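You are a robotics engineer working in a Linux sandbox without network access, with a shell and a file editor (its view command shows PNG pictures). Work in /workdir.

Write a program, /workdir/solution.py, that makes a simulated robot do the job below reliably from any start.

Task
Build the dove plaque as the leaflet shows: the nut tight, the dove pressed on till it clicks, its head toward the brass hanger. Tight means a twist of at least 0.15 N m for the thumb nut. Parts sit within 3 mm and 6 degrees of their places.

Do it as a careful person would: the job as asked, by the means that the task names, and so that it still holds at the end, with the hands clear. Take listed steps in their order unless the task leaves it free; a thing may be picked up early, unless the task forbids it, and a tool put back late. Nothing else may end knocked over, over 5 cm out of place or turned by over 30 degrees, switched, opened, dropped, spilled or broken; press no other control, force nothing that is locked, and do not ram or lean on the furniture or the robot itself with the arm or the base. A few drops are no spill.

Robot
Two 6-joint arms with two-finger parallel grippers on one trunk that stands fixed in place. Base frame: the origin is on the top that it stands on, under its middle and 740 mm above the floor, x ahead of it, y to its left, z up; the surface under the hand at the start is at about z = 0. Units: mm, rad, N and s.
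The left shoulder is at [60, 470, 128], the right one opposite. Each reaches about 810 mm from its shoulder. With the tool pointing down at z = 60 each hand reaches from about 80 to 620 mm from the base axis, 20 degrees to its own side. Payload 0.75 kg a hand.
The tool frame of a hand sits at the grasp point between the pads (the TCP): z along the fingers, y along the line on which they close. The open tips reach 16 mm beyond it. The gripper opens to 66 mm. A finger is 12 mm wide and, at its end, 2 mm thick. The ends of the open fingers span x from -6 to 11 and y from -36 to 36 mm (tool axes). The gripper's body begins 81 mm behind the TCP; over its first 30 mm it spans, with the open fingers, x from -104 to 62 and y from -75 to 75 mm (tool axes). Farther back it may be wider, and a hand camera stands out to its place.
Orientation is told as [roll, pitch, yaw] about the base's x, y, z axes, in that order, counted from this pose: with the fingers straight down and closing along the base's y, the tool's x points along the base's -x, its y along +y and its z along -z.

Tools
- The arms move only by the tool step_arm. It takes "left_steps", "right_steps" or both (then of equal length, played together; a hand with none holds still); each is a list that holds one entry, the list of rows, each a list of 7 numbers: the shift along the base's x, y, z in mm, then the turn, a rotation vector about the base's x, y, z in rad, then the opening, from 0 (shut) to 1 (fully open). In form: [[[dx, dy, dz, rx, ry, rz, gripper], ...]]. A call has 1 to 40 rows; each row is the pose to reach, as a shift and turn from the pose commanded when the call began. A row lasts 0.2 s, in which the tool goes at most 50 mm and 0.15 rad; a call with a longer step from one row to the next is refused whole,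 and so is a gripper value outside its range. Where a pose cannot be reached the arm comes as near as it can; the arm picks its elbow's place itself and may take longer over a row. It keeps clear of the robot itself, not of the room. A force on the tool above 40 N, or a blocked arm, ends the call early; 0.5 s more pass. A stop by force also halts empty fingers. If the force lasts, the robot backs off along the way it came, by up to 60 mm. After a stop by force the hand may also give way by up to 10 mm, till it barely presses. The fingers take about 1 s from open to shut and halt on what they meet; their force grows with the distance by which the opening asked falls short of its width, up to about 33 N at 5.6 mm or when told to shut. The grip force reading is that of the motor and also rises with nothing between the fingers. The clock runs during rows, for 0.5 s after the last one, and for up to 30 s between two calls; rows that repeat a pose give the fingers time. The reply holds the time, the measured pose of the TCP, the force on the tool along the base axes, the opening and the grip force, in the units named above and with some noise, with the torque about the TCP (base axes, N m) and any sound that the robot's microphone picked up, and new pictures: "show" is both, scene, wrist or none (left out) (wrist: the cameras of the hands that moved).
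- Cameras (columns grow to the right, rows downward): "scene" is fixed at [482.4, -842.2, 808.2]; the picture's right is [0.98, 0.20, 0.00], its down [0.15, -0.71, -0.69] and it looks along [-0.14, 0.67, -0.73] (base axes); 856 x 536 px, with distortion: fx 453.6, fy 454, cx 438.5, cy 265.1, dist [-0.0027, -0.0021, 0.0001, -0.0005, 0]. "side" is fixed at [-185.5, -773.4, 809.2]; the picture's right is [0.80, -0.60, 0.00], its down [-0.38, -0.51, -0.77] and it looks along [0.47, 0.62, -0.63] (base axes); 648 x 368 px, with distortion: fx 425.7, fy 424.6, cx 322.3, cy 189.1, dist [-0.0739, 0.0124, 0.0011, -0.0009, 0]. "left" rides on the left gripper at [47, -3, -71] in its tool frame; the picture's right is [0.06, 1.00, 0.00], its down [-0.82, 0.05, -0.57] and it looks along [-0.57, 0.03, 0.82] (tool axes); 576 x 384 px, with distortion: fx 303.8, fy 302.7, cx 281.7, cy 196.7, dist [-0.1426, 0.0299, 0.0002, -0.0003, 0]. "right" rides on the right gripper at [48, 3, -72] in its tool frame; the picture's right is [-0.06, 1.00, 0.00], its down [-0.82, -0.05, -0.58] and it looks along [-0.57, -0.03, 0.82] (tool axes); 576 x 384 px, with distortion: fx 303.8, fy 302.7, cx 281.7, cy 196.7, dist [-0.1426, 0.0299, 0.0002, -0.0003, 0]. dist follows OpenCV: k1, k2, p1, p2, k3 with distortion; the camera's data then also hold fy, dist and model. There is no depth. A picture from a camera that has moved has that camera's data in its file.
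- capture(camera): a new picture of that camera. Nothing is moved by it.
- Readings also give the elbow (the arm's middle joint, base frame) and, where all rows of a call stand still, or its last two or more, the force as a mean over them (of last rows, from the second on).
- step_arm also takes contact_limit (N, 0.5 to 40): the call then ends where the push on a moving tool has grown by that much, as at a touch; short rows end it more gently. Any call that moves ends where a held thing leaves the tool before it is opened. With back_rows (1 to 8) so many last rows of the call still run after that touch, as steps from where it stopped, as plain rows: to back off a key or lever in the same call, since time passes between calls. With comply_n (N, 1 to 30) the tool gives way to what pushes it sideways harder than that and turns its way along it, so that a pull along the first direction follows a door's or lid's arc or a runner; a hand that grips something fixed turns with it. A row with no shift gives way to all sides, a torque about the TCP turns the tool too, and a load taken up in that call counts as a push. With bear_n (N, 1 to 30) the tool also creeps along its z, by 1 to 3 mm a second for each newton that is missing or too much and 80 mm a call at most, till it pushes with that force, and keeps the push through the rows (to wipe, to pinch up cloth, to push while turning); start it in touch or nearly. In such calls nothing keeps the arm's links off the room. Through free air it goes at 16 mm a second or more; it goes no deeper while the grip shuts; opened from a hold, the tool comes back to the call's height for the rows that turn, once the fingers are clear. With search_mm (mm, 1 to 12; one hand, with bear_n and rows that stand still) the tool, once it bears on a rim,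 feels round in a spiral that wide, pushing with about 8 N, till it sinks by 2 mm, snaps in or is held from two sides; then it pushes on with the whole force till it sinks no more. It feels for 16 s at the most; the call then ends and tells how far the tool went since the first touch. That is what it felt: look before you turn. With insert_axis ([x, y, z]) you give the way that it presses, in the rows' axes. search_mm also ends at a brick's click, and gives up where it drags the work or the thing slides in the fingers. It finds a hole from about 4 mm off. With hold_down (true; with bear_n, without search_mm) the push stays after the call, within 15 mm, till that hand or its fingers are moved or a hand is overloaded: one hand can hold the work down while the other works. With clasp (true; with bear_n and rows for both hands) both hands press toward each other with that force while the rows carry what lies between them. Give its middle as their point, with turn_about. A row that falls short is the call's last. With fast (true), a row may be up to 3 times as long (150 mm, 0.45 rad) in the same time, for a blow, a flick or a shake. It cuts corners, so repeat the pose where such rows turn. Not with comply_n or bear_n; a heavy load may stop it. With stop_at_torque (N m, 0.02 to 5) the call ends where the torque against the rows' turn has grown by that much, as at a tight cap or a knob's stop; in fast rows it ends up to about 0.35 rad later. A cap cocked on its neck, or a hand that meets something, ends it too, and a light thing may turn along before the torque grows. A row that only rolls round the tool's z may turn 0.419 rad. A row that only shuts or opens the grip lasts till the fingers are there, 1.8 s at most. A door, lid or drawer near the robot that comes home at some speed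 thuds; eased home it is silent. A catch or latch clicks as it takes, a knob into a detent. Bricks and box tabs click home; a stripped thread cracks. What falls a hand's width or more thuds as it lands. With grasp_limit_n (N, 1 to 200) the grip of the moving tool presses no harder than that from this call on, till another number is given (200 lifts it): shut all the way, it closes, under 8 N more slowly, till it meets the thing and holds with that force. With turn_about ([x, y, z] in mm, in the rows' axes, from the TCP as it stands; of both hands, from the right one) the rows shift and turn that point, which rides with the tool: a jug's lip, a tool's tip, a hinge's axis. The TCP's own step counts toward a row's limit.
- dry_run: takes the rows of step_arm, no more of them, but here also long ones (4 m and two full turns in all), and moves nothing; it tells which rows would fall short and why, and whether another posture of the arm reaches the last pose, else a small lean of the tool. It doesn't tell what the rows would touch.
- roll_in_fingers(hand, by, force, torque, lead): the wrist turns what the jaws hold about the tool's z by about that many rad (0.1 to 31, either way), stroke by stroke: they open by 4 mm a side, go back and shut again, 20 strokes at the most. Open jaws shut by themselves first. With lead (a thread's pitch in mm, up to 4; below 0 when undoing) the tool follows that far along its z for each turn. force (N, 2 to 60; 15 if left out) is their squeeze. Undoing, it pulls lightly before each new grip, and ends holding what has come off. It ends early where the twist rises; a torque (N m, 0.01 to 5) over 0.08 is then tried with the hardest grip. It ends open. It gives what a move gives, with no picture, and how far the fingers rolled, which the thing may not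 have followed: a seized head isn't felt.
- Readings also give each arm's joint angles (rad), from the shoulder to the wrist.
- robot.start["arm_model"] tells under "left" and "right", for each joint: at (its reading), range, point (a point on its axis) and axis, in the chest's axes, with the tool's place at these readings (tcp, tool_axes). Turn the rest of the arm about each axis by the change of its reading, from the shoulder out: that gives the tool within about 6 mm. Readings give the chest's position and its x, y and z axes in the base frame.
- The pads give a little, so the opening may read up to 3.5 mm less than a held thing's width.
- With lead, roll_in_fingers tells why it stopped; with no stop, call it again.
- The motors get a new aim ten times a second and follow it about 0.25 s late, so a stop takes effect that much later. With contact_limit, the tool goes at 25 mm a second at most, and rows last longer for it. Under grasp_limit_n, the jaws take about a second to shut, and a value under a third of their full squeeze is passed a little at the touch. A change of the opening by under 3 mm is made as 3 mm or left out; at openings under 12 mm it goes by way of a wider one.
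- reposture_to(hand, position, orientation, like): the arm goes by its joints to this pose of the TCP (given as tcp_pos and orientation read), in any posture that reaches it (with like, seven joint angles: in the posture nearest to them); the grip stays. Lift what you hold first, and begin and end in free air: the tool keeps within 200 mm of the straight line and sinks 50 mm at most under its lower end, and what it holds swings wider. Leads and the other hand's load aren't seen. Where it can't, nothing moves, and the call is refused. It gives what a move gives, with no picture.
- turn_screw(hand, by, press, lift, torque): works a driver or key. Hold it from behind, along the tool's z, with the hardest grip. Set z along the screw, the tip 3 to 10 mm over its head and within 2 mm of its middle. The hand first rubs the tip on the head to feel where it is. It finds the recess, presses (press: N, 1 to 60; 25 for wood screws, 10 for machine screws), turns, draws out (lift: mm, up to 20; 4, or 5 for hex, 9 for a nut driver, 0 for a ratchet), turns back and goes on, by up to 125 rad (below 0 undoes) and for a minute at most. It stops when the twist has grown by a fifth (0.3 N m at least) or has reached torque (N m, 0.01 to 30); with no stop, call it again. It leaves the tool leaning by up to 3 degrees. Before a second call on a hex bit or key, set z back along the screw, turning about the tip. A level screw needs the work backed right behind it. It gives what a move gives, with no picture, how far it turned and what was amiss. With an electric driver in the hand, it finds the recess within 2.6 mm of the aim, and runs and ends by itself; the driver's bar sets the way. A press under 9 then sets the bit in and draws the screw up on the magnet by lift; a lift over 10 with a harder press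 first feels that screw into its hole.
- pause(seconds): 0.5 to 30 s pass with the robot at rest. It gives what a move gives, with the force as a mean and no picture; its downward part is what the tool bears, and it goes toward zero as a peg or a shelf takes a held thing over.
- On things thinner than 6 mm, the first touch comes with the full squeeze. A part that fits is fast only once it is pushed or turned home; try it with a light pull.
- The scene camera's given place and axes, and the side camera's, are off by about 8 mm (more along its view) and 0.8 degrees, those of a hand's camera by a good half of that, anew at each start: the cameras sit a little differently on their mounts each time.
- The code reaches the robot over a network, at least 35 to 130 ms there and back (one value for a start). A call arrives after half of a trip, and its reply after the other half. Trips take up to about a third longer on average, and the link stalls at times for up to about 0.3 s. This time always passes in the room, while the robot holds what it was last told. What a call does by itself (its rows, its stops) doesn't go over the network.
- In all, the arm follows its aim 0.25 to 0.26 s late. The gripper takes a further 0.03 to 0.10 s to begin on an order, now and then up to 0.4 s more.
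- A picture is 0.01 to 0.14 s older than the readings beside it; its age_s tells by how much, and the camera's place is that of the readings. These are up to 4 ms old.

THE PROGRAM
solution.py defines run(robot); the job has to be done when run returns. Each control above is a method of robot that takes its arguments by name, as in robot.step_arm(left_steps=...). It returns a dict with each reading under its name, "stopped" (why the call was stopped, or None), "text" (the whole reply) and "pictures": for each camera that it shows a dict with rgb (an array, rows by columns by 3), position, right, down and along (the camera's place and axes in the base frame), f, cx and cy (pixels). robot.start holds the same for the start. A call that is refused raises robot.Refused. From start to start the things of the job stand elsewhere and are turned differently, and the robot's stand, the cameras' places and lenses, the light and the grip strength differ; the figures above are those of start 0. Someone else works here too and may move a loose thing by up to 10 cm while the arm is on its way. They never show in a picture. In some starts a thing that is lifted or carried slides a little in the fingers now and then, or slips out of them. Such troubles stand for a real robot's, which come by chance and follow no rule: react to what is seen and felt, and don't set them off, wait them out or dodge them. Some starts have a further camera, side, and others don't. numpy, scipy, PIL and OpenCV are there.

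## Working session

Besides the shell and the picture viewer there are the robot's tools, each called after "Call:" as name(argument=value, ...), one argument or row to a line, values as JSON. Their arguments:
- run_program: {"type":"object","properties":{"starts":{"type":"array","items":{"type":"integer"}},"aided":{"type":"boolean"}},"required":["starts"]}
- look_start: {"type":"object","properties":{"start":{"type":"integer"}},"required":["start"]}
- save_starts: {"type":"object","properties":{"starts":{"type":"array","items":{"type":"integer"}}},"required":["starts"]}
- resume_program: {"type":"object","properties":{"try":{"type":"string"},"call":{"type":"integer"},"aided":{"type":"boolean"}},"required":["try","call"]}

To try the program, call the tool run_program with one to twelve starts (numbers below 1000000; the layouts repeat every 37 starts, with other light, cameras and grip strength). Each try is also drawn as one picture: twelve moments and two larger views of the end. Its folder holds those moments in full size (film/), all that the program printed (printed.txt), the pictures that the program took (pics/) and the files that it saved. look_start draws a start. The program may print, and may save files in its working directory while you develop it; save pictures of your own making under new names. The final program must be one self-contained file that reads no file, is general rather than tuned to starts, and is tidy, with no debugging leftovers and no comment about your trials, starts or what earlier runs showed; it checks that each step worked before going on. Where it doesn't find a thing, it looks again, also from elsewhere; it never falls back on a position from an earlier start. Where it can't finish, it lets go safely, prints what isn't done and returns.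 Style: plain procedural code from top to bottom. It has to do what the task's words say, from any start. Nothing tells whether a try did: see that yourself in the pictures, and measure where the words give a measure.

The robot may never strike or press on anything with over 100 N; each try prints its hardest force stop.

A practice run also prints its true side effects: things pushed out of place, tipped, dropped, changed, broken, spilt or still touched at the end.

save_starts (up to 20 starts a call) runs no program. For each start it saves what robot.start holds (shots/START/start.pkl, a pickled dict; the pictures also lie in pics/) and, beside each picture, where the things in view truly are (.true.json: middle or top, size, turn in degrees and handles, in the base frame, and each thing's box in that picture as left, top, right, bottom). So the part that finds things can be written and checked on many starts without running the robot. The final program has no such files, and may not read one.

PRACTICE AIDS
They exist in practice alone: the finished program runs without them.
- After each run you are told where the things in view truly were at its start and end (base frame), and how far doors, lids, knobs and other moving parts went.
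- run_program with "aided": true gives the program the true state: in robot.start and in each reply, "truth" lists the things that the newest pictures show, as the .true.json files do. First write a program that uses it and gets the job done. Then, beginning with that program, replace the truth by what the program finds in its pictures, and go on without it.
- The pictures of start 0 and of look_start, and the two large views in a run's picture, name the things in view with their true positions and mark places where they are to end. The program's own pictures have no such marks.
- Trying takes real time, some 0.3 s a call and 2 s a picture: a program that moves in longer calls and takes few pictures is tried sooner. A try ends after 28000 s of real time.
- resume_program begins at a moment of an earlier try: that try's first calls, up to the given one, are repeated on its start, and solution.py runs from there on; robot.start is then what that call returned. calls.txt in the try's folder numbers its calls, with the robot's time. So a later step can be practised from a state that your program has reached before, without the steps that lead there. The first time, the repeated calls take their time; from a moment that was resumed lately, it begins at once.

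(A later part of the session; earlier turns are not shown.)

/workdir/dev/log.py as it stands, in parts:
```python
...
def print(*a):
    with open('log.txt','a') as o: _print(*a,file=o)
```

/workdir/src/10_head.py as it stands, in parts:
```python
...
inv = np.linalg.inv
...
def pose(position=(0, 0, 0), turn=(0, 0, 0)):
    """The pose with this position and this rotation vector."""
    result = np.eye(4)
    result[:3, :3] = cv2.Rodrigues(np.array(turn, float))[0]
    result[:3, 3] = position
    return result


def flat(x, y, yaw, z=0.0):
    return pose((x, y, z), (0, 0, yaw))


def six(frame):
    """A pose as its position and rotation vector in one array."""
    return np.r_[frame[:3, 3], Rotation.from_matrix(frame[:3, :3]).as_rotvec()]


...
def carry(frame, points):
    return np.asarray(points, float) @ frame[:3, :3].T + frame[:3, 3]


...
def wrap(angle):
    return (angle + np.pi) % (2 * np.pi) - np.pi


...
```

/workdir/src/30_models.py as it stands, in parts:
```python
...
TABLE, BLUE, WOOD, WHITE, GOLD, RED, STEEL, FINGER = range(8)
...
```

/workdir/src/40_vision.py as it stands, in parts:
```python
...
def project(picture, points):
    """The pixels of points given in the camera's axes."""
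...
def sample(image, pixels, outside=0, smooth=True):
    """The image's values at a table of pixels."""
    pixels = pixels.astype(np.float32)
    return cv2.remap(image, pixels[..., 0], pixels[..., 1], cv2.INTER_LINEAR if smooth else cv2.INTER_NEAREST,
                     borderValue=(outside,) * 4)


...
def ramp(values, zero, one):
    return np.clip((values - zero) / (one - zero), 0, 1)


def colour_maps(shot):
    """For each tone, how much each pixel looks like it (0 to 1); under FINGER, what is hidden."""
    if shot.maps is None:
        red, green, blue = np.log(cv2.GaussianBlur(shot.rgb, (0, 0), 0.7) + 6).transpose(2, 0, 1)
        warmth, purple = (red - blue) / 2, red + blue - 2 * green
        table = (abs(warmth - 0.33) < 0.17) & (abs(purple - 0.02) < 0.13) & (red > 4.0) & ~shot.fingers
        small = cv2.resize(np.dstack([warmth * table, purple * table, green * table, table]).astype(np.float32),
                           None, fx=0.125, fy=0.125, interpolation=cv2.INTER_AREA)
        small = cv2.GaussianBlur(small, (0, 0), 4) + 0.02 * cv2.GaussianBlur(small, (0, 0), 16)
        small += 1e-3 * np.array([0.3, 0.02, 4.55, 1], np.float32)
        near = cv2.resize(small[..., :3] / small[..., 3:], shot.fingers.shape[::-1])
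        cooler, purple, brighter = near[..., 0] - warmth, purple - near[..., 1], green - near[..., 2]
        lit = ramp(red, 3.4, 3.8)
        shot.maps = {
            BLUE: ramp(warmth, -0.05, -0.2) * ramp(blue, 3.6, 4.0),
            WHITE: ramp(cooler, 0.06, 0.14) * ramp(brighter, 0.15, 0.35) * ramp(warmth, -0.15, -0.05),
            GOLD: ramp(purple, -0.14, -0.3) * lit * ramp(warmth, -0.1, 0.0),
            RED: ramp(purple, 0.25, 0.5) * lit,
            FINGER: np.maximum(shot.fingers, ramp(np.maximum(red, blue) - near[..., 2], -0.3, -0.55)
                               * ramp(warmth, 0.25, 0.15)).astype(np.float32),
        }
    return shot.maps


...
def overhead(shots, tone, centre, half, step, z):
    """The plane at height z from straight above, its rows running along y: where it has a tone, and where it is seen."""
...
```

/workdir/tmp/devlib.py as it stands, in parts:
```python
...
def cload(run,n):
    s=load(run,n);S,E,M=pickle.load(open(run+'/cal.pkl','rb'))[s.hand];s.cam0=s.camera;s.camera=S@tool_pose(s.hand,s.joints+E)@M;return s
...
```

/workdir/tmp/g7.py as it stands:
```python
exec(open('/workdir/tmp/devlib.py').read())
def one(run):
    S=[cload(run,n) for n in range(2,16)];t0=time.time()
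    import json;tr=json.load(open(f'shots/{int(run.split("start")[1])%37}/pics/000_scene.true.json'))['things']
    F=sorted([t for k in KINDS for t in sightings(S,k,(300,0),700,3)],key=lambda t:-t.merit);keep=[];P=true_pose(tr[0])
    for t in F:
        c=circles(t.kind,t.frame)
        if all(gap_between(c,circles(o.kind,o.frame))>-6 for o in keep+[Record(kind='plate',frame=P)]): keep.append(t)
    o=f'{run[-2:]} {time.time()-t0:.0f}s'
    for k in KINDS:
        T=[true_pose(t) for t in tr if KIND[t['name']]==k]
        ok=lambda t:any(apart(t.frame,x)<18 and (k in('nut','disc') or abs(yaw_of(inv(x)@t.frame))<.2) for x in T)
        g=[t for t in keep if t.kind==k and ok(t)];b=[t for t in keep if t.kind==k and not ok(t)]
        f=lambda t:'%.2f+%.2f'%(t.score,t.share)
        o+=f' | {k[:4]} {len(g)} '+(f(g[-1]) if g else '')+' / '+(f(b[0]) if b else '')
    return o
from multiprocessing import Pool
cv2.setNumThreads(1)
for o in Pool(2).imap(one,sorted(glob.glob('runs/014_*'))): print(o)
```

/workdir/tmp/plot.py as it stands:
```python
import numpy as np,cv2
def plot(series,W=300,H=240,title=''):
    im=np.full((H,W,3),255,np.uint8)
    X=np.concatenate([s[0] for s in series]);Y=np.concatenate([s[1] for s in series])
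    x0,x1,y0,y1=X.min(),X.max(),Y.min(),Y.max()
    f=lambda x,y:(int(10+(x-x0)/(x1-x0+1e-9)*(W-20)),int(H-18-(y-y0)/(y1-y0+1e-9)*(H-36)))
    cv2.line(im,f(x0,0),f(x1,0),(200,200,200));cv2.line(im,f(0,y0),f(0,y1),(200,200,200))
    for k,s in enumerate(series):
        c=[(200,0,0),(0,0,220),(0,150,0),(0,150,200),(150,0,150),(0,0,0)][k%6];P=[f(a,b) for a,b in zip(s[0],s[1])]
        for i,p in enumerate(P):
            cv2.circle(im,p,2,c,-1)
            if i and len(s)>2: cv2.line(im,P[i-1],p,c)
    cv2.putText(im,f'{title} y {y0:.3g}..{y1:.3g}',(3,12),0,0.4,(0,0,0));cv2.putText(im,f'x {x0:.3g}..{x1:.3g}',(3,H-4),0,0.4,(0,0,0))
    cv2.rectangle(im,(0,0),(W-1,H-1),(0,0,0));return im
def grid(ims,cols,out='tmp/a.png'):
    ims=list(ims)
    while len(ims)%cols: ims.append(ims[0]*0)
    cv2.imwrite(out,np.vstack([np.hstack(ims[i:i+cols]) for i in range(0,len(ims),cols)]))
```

View /workdir/tmp/a.png

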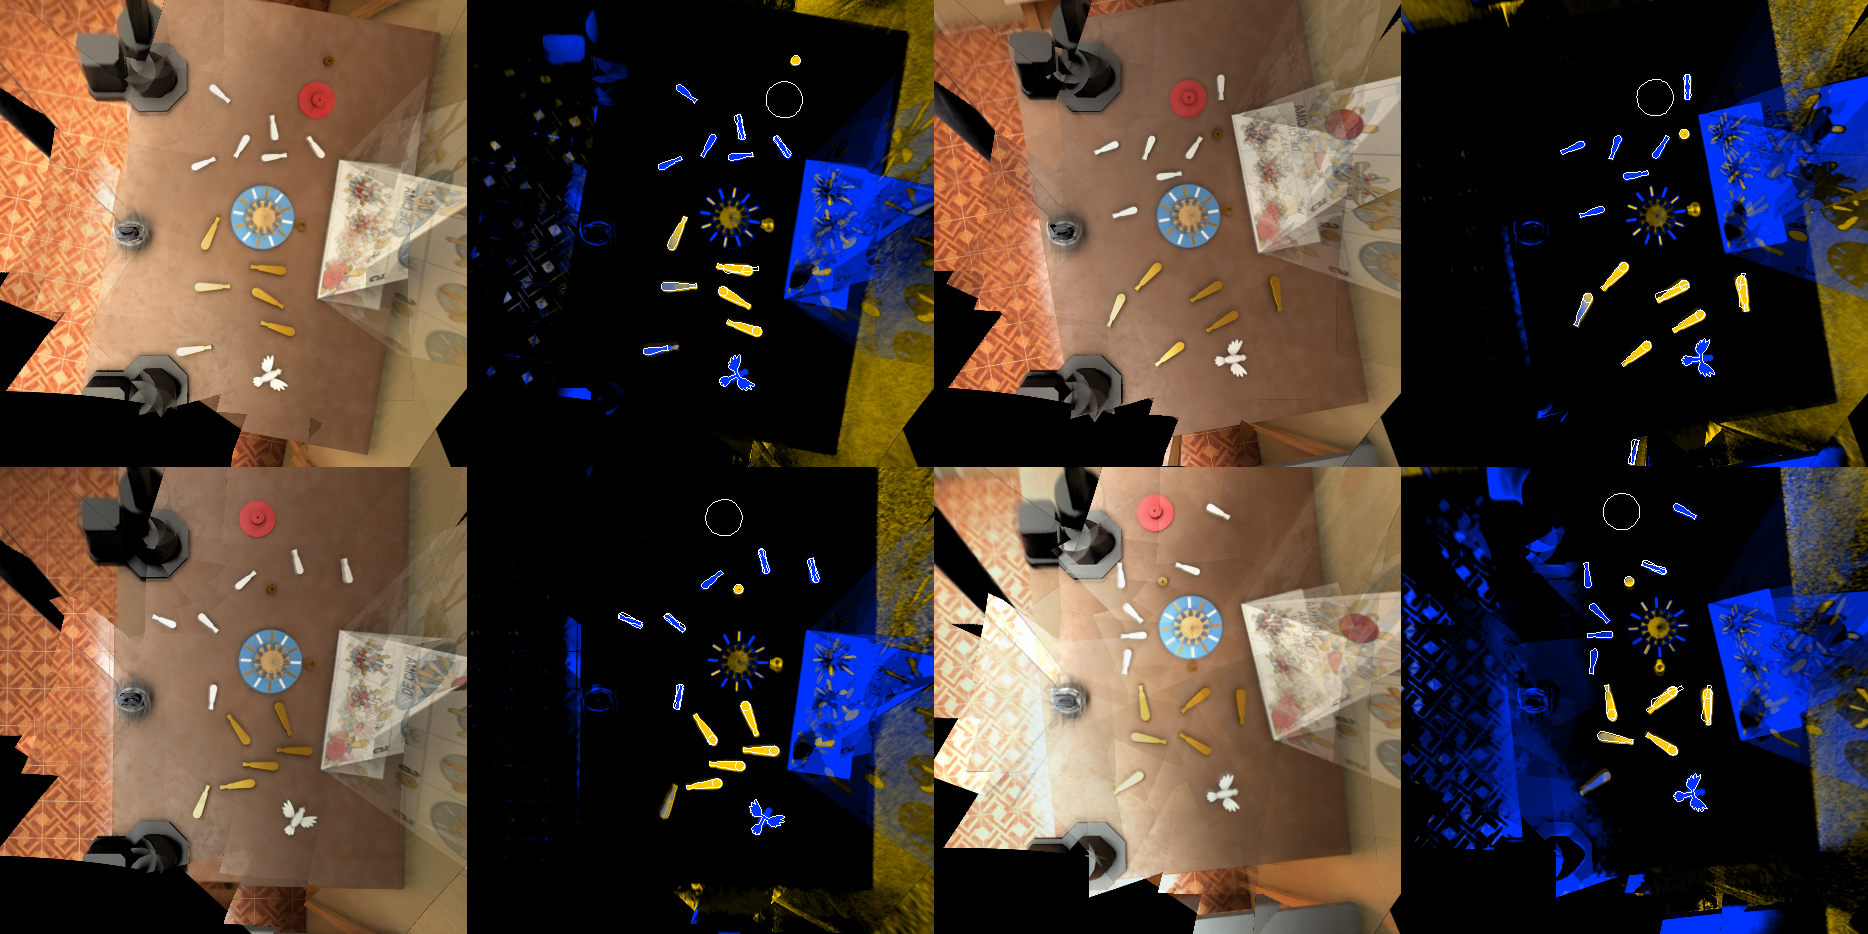

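```bash
cd /workdir && python3 - <<'E'
s=open('src/40_vision.py').read()
s=s.replace("GOLD: ramp(purple, -0.14, -0.3) * lit * ramp(warmth, -0.1, 0.0),","GOLD: ramp(purple - ramp(brighter, 0.08, 0.3) * 0.3, -0.14, -0.3) * lit * ramp(warmth, -0.1, 0.0),")
s=s.replace("table = (abs(warmth - 0.33) < 0.17) & (abs(purple - 0.02) < 0.13)","table = (abs(warmth - 0.31) < 0.19) & (abs(purple - 0.03) < 0.12)")
open('src/40_vision.py','w').write(s)
E
OMP_NUM_THREADS=1 python3 tmp/g7.py
```

```text
37 5s | long 6 0.92+0.84 /  | shor 6 0.86+0.88 / 0.66+0.64 | disc 1 0.97+0.99 / 0.28+0.38 | nut 1 0.93+0.96 / 0.76+0.59 | dove 1 0.87+1.00 / 0.41+0.23
38 5s | long 6 0.82+0.87 / 0.71+0.60 | shor 6 0.88+0.85 / 0.55+0.33 | disc 1 0.98+0.76 /  | nut 1 0.91+0.98 / 0.91+0.70 | dove 1 0.89+0.96 / 0.40+0.23
39 5s | long 6 0.91+0.91 / 0.66+0.37 | shor 6 0.90+0.85 / 0.72+0.74 | disc 1 0.96+0.94 /  | nut 1 0.93+0.98 / 0.93+0.60 | dove 1 0.81+0.88 / 0.39+0.19
40 6s | long 6 0.91+0.78 /  | shor 6 0.83+0.86 / 0.51+0.82 | disc 1 0.95+0.83 / 0.25+0.25 | nut 1 0.91+0.94 /  | dove 1 0.79+0.93 / 0.32+0.19
41 6s | long 6 0.83+0.71 / 0.68+0.65 | shor 6 0.91+0.73 / 0.59+0.38 | disc 1 0.98+0.89 / 0.40+0.50 | nut 1 0.93+0.97 /  | dove 1 0.93+0.88 / 0.38+0.29
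42 6s | long 6 0.85+0.91 /  | shor 6 0.90+0.71 / 0.58+0.37 | disc 1 0.92+0.72 /  | nut 1 0.92+0.99 /  | dove 1 0.86+0.78 / 0.35+0.37
43 5s | long 6 0.90+0.76 / 0.89+0.86 | shor 6 0.81+0.67 / 0.62+0.52 | disc 1 0.96+0.61 / 0.27+0.31 | nut 1 0.91+0.95 / 0.80+0.66 | dove 1 0.88+0.96 / 
44 6s | long 6 0.88+0.94 /  | shor 6 0.87+0.84 / 0.56+0.61 | disc 1 0.98+0.92 /  | nut 1 0.90+0.93 / 0.88+0.75 | dove 1 0.86+0.96 / 0.38+0.27
45 6s | long 6 0.89+0.75 / 0.82+0.61 | shor 6 0.87+0.77 / 0.51+0.50 | disc 1 0.96+0.80 /  | nut 1 0.91+0.97 / 0.86+0.60 | dove 1 0.88+0.88 / 0.38+0.27
46 5s | long 6 0.59+0.81 / 0.75+0.87 | shor 6 0.83+0.79 / 0.54+0.51 | disc 1 0.94+0.70 /  | nut 1 0.90+0.96 / 0.82+0.57 | dove 1 0.87+0.99 / 0.40+0.26
47 5s | long 6 0.87+0.78 / 0.76+0.62 | shor 6 0.85+0.73 / 0.53+0.42 | disc 1 0.95+0.67 /  | nut 1 0.94+1.00 / 0.86+0.56 | dove 1 0.89+0.96 / 0.37+0.20
58 5s | long 5 0.86+0.81 / 0.65+0.45 | shor 6 0.61+0.64 / 0.63+0.39 | disc 1 0.90+0.71 / 0.35+0.42 | nut 1 0.90+0.98 / 0.79+0.67 | dove 1 0.88+0.90 / 0.45+0.10
```

```bash
cd /workdir && python3 - <<'E'
s=open('src/40_vision.py').read()
s=s.replace("""        shot.maps = {
""","""        grain = cv2.GaussianBlur(abs(cv2.GaussianBlur(green, (0, 0), 1) - cv2.GaussianBlur(green, (0, 0), 2)), (0, 0), 1.5)
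        shot.maps = {
            TABLE: ramp(abs(cooler), 0.14, 0.08) * ramp(abs(purple), 0.14, 0.08) * ramp(grain, 0.016, 0.008),
""")
open('src/40_vision.py','w').write(s)
E
cat > tmp/g8.py <<'E'
exec(open('/workdir/tmp/devlib.py').read())
ims=[]
for run in sys.argv[1:]:
    S=[cload(run,n) for n in range(2,16)]
    m=overhead(S,TABLE,(300,0),175,4,0)[0]
    b=cv2.morphologyEx((m>.6).astype(np.uint8),cv2.MORPH_OPEN,cv2.getStructuringElement(cv2.MORPH_ELLIPSE,(13,13)))
    ims.append((np.dstack([m,m,m*(1-b)])*255).astype(np.uint8))
grid(ims,4)
E
python3 tmp/g8.py runs/014_*
```

```text
(no output)
```

View /workdir/tmp/a.png

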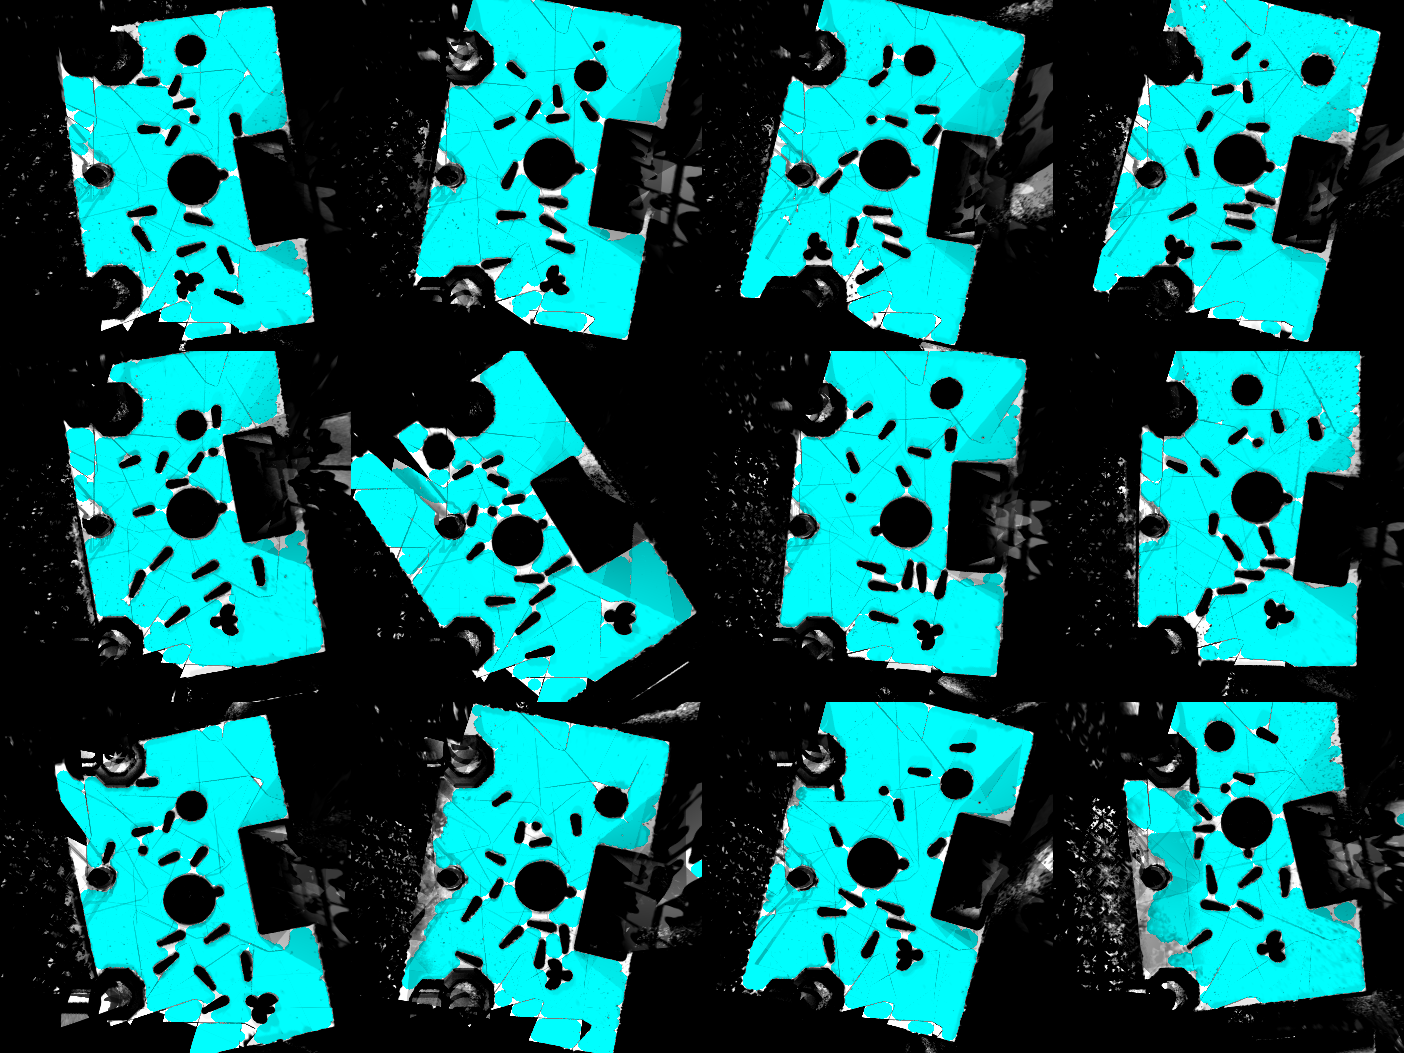

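```bash
cd /workdir && cat > tmp/g9.py <<'E'
exec(open('/workdir/tmp/devlib.py').read())
ims=[]
def disk(n): return cv2.getStructuringElement(cv2.MORPH_ELLIPSE,(n,n))
for run in sys.argv[1:]:
    S=[cload(run,n) for n in range(2,16)]
    m=overhead(S,TABLE,(300,0),175,4,0)[0]
    b=cv2.morphologyEx((cv2.medianBlur(m,3)>.4).astype(np.uint8),cv2.MORPH_OPEN,disk(5))
    c=max(cv2.findContours(b,cv2.RETR_EXTERNAL,cv2.CHAIN_APPROX_NONE)[0],key=cv2.contourArea)
    top=cv2.fillConvexPoly(np.zeros_like(b),cv2.convexHull(c),1)
    big=cv2.morphologyEx(top&(1-b),cv2.MORPH_OPEN,disk(19))
    c=max(cv2.findContours(big,cv2.RETR_EXTERNAL,cv2.CHAIN_APPROX_NONE)[0],key=cv2.contourArea)
    (x,y),(w,h),a=cv2.minAreaRect(c);a=np.radians(a)+(np.pi/2 if w>h else 0);a=wrap(2*a)/2
    F=flat(300+(x-175)*4,(y-175)*4,a)@pose((-min(w,h)*2,0,0))
    best=[]
    u,v=np.meshgrid(np.arange(-260,260,2.),np.arange(360,-30,-2.))
    def view(sl,off):
        P=carry(F,np.dstack([off+v*np.sin(sl),-u,v*np.cos(sl)]));I=[];W=[]
        for s in S:
            p=project(s.picture,carry(inv(s.camera),P));I.append(sample(s.rgb,p));W.append(1-sample(s.fingers.astype(np.float32),p,1))
        I=np.array(I);W=np.array(W)[...,None];M=(I*W).sum(0)/(W.sum(0)+1e-6);D=(I-M);D=D-np.array([cv2.blur(d*w_,(15,15))/(cv2.blur(w_,(15,15))[...,None]+1e-3) for d,w_ in zip(D,W)])
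        return (abs(D)*W)[:,60:175,40:220].sum()/(W.sum(0)-1).clip(0)[60:175,40:220].sum(),M
    r=[(view(np.radians(sl),off)[0],sl,off) for sl in range(10,36,3) for off in (0,6,12)];e,sl,off=min(r)
    print(run[-2:],six(F),'size',max(w,h)*4,min(w,h)*4,'slope',sl,'off',off);ims.append(view(np.radians(sl),off)[1][...,::-1].astype(np.uint8))
grid(ims,4)
E
python3 tmp/g9.py runs/014_*
```

```text
37 [565.04  66.05   0.     0.     0.    -0.17] size 443.2484130859375 233.50796508789062 slope 31 off 6
38 [577.95 -16.99   0.     0.     0.     0.18] size 441.259033203125 250.64773559570312 slope 31 off 6
39 [524.43  29.41   0.     0.     0.     0.17] size 439.27410888671875 245.2832794189453 slope 31 off 6
40 [515.54  51.47   0.     0.     0.     0.21] size 443.3636169433594 250.87619018554688 slope 31 off 6
41 [ 525.75 -148.88    0.      0.      0.     -0.19] size 443.8564147949219 268.47711181640625 slope 31 off 6
42 [424.53  11.01   0.     0.     0.    -0.55] size 441.9759216308594 294.4346923828125 slope 31 off 6
43 [584.86 -45.7    0.     0.     0.     0.06] size 445.1314392089844 263.48590087890625 slope 31 off 6
44 [582.66  -2.63   0.     0.     0.     0.12] size 447.9693298339844 256.3497009277344 slope 28 off 12
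45 [589.05  19.25   0.     0.     0.    -0.21] size 441.17388916015625 227.72459411621094 slope 31 off 6
46 [533.29  78.52   0.     0.     0.     0.22] size 440.6619567871094 236.03541564941406 slope 31 off 6
47 [563.58 -55.78   0.     0.     0.     0.25] size 448.6038818359375 228.84791564941406 slope 28 off 12
58 [562.93 -83.29   0.     0.     0.    -0.23] size 444.6222229003906 256.6396484375 slope 31 off 6
```

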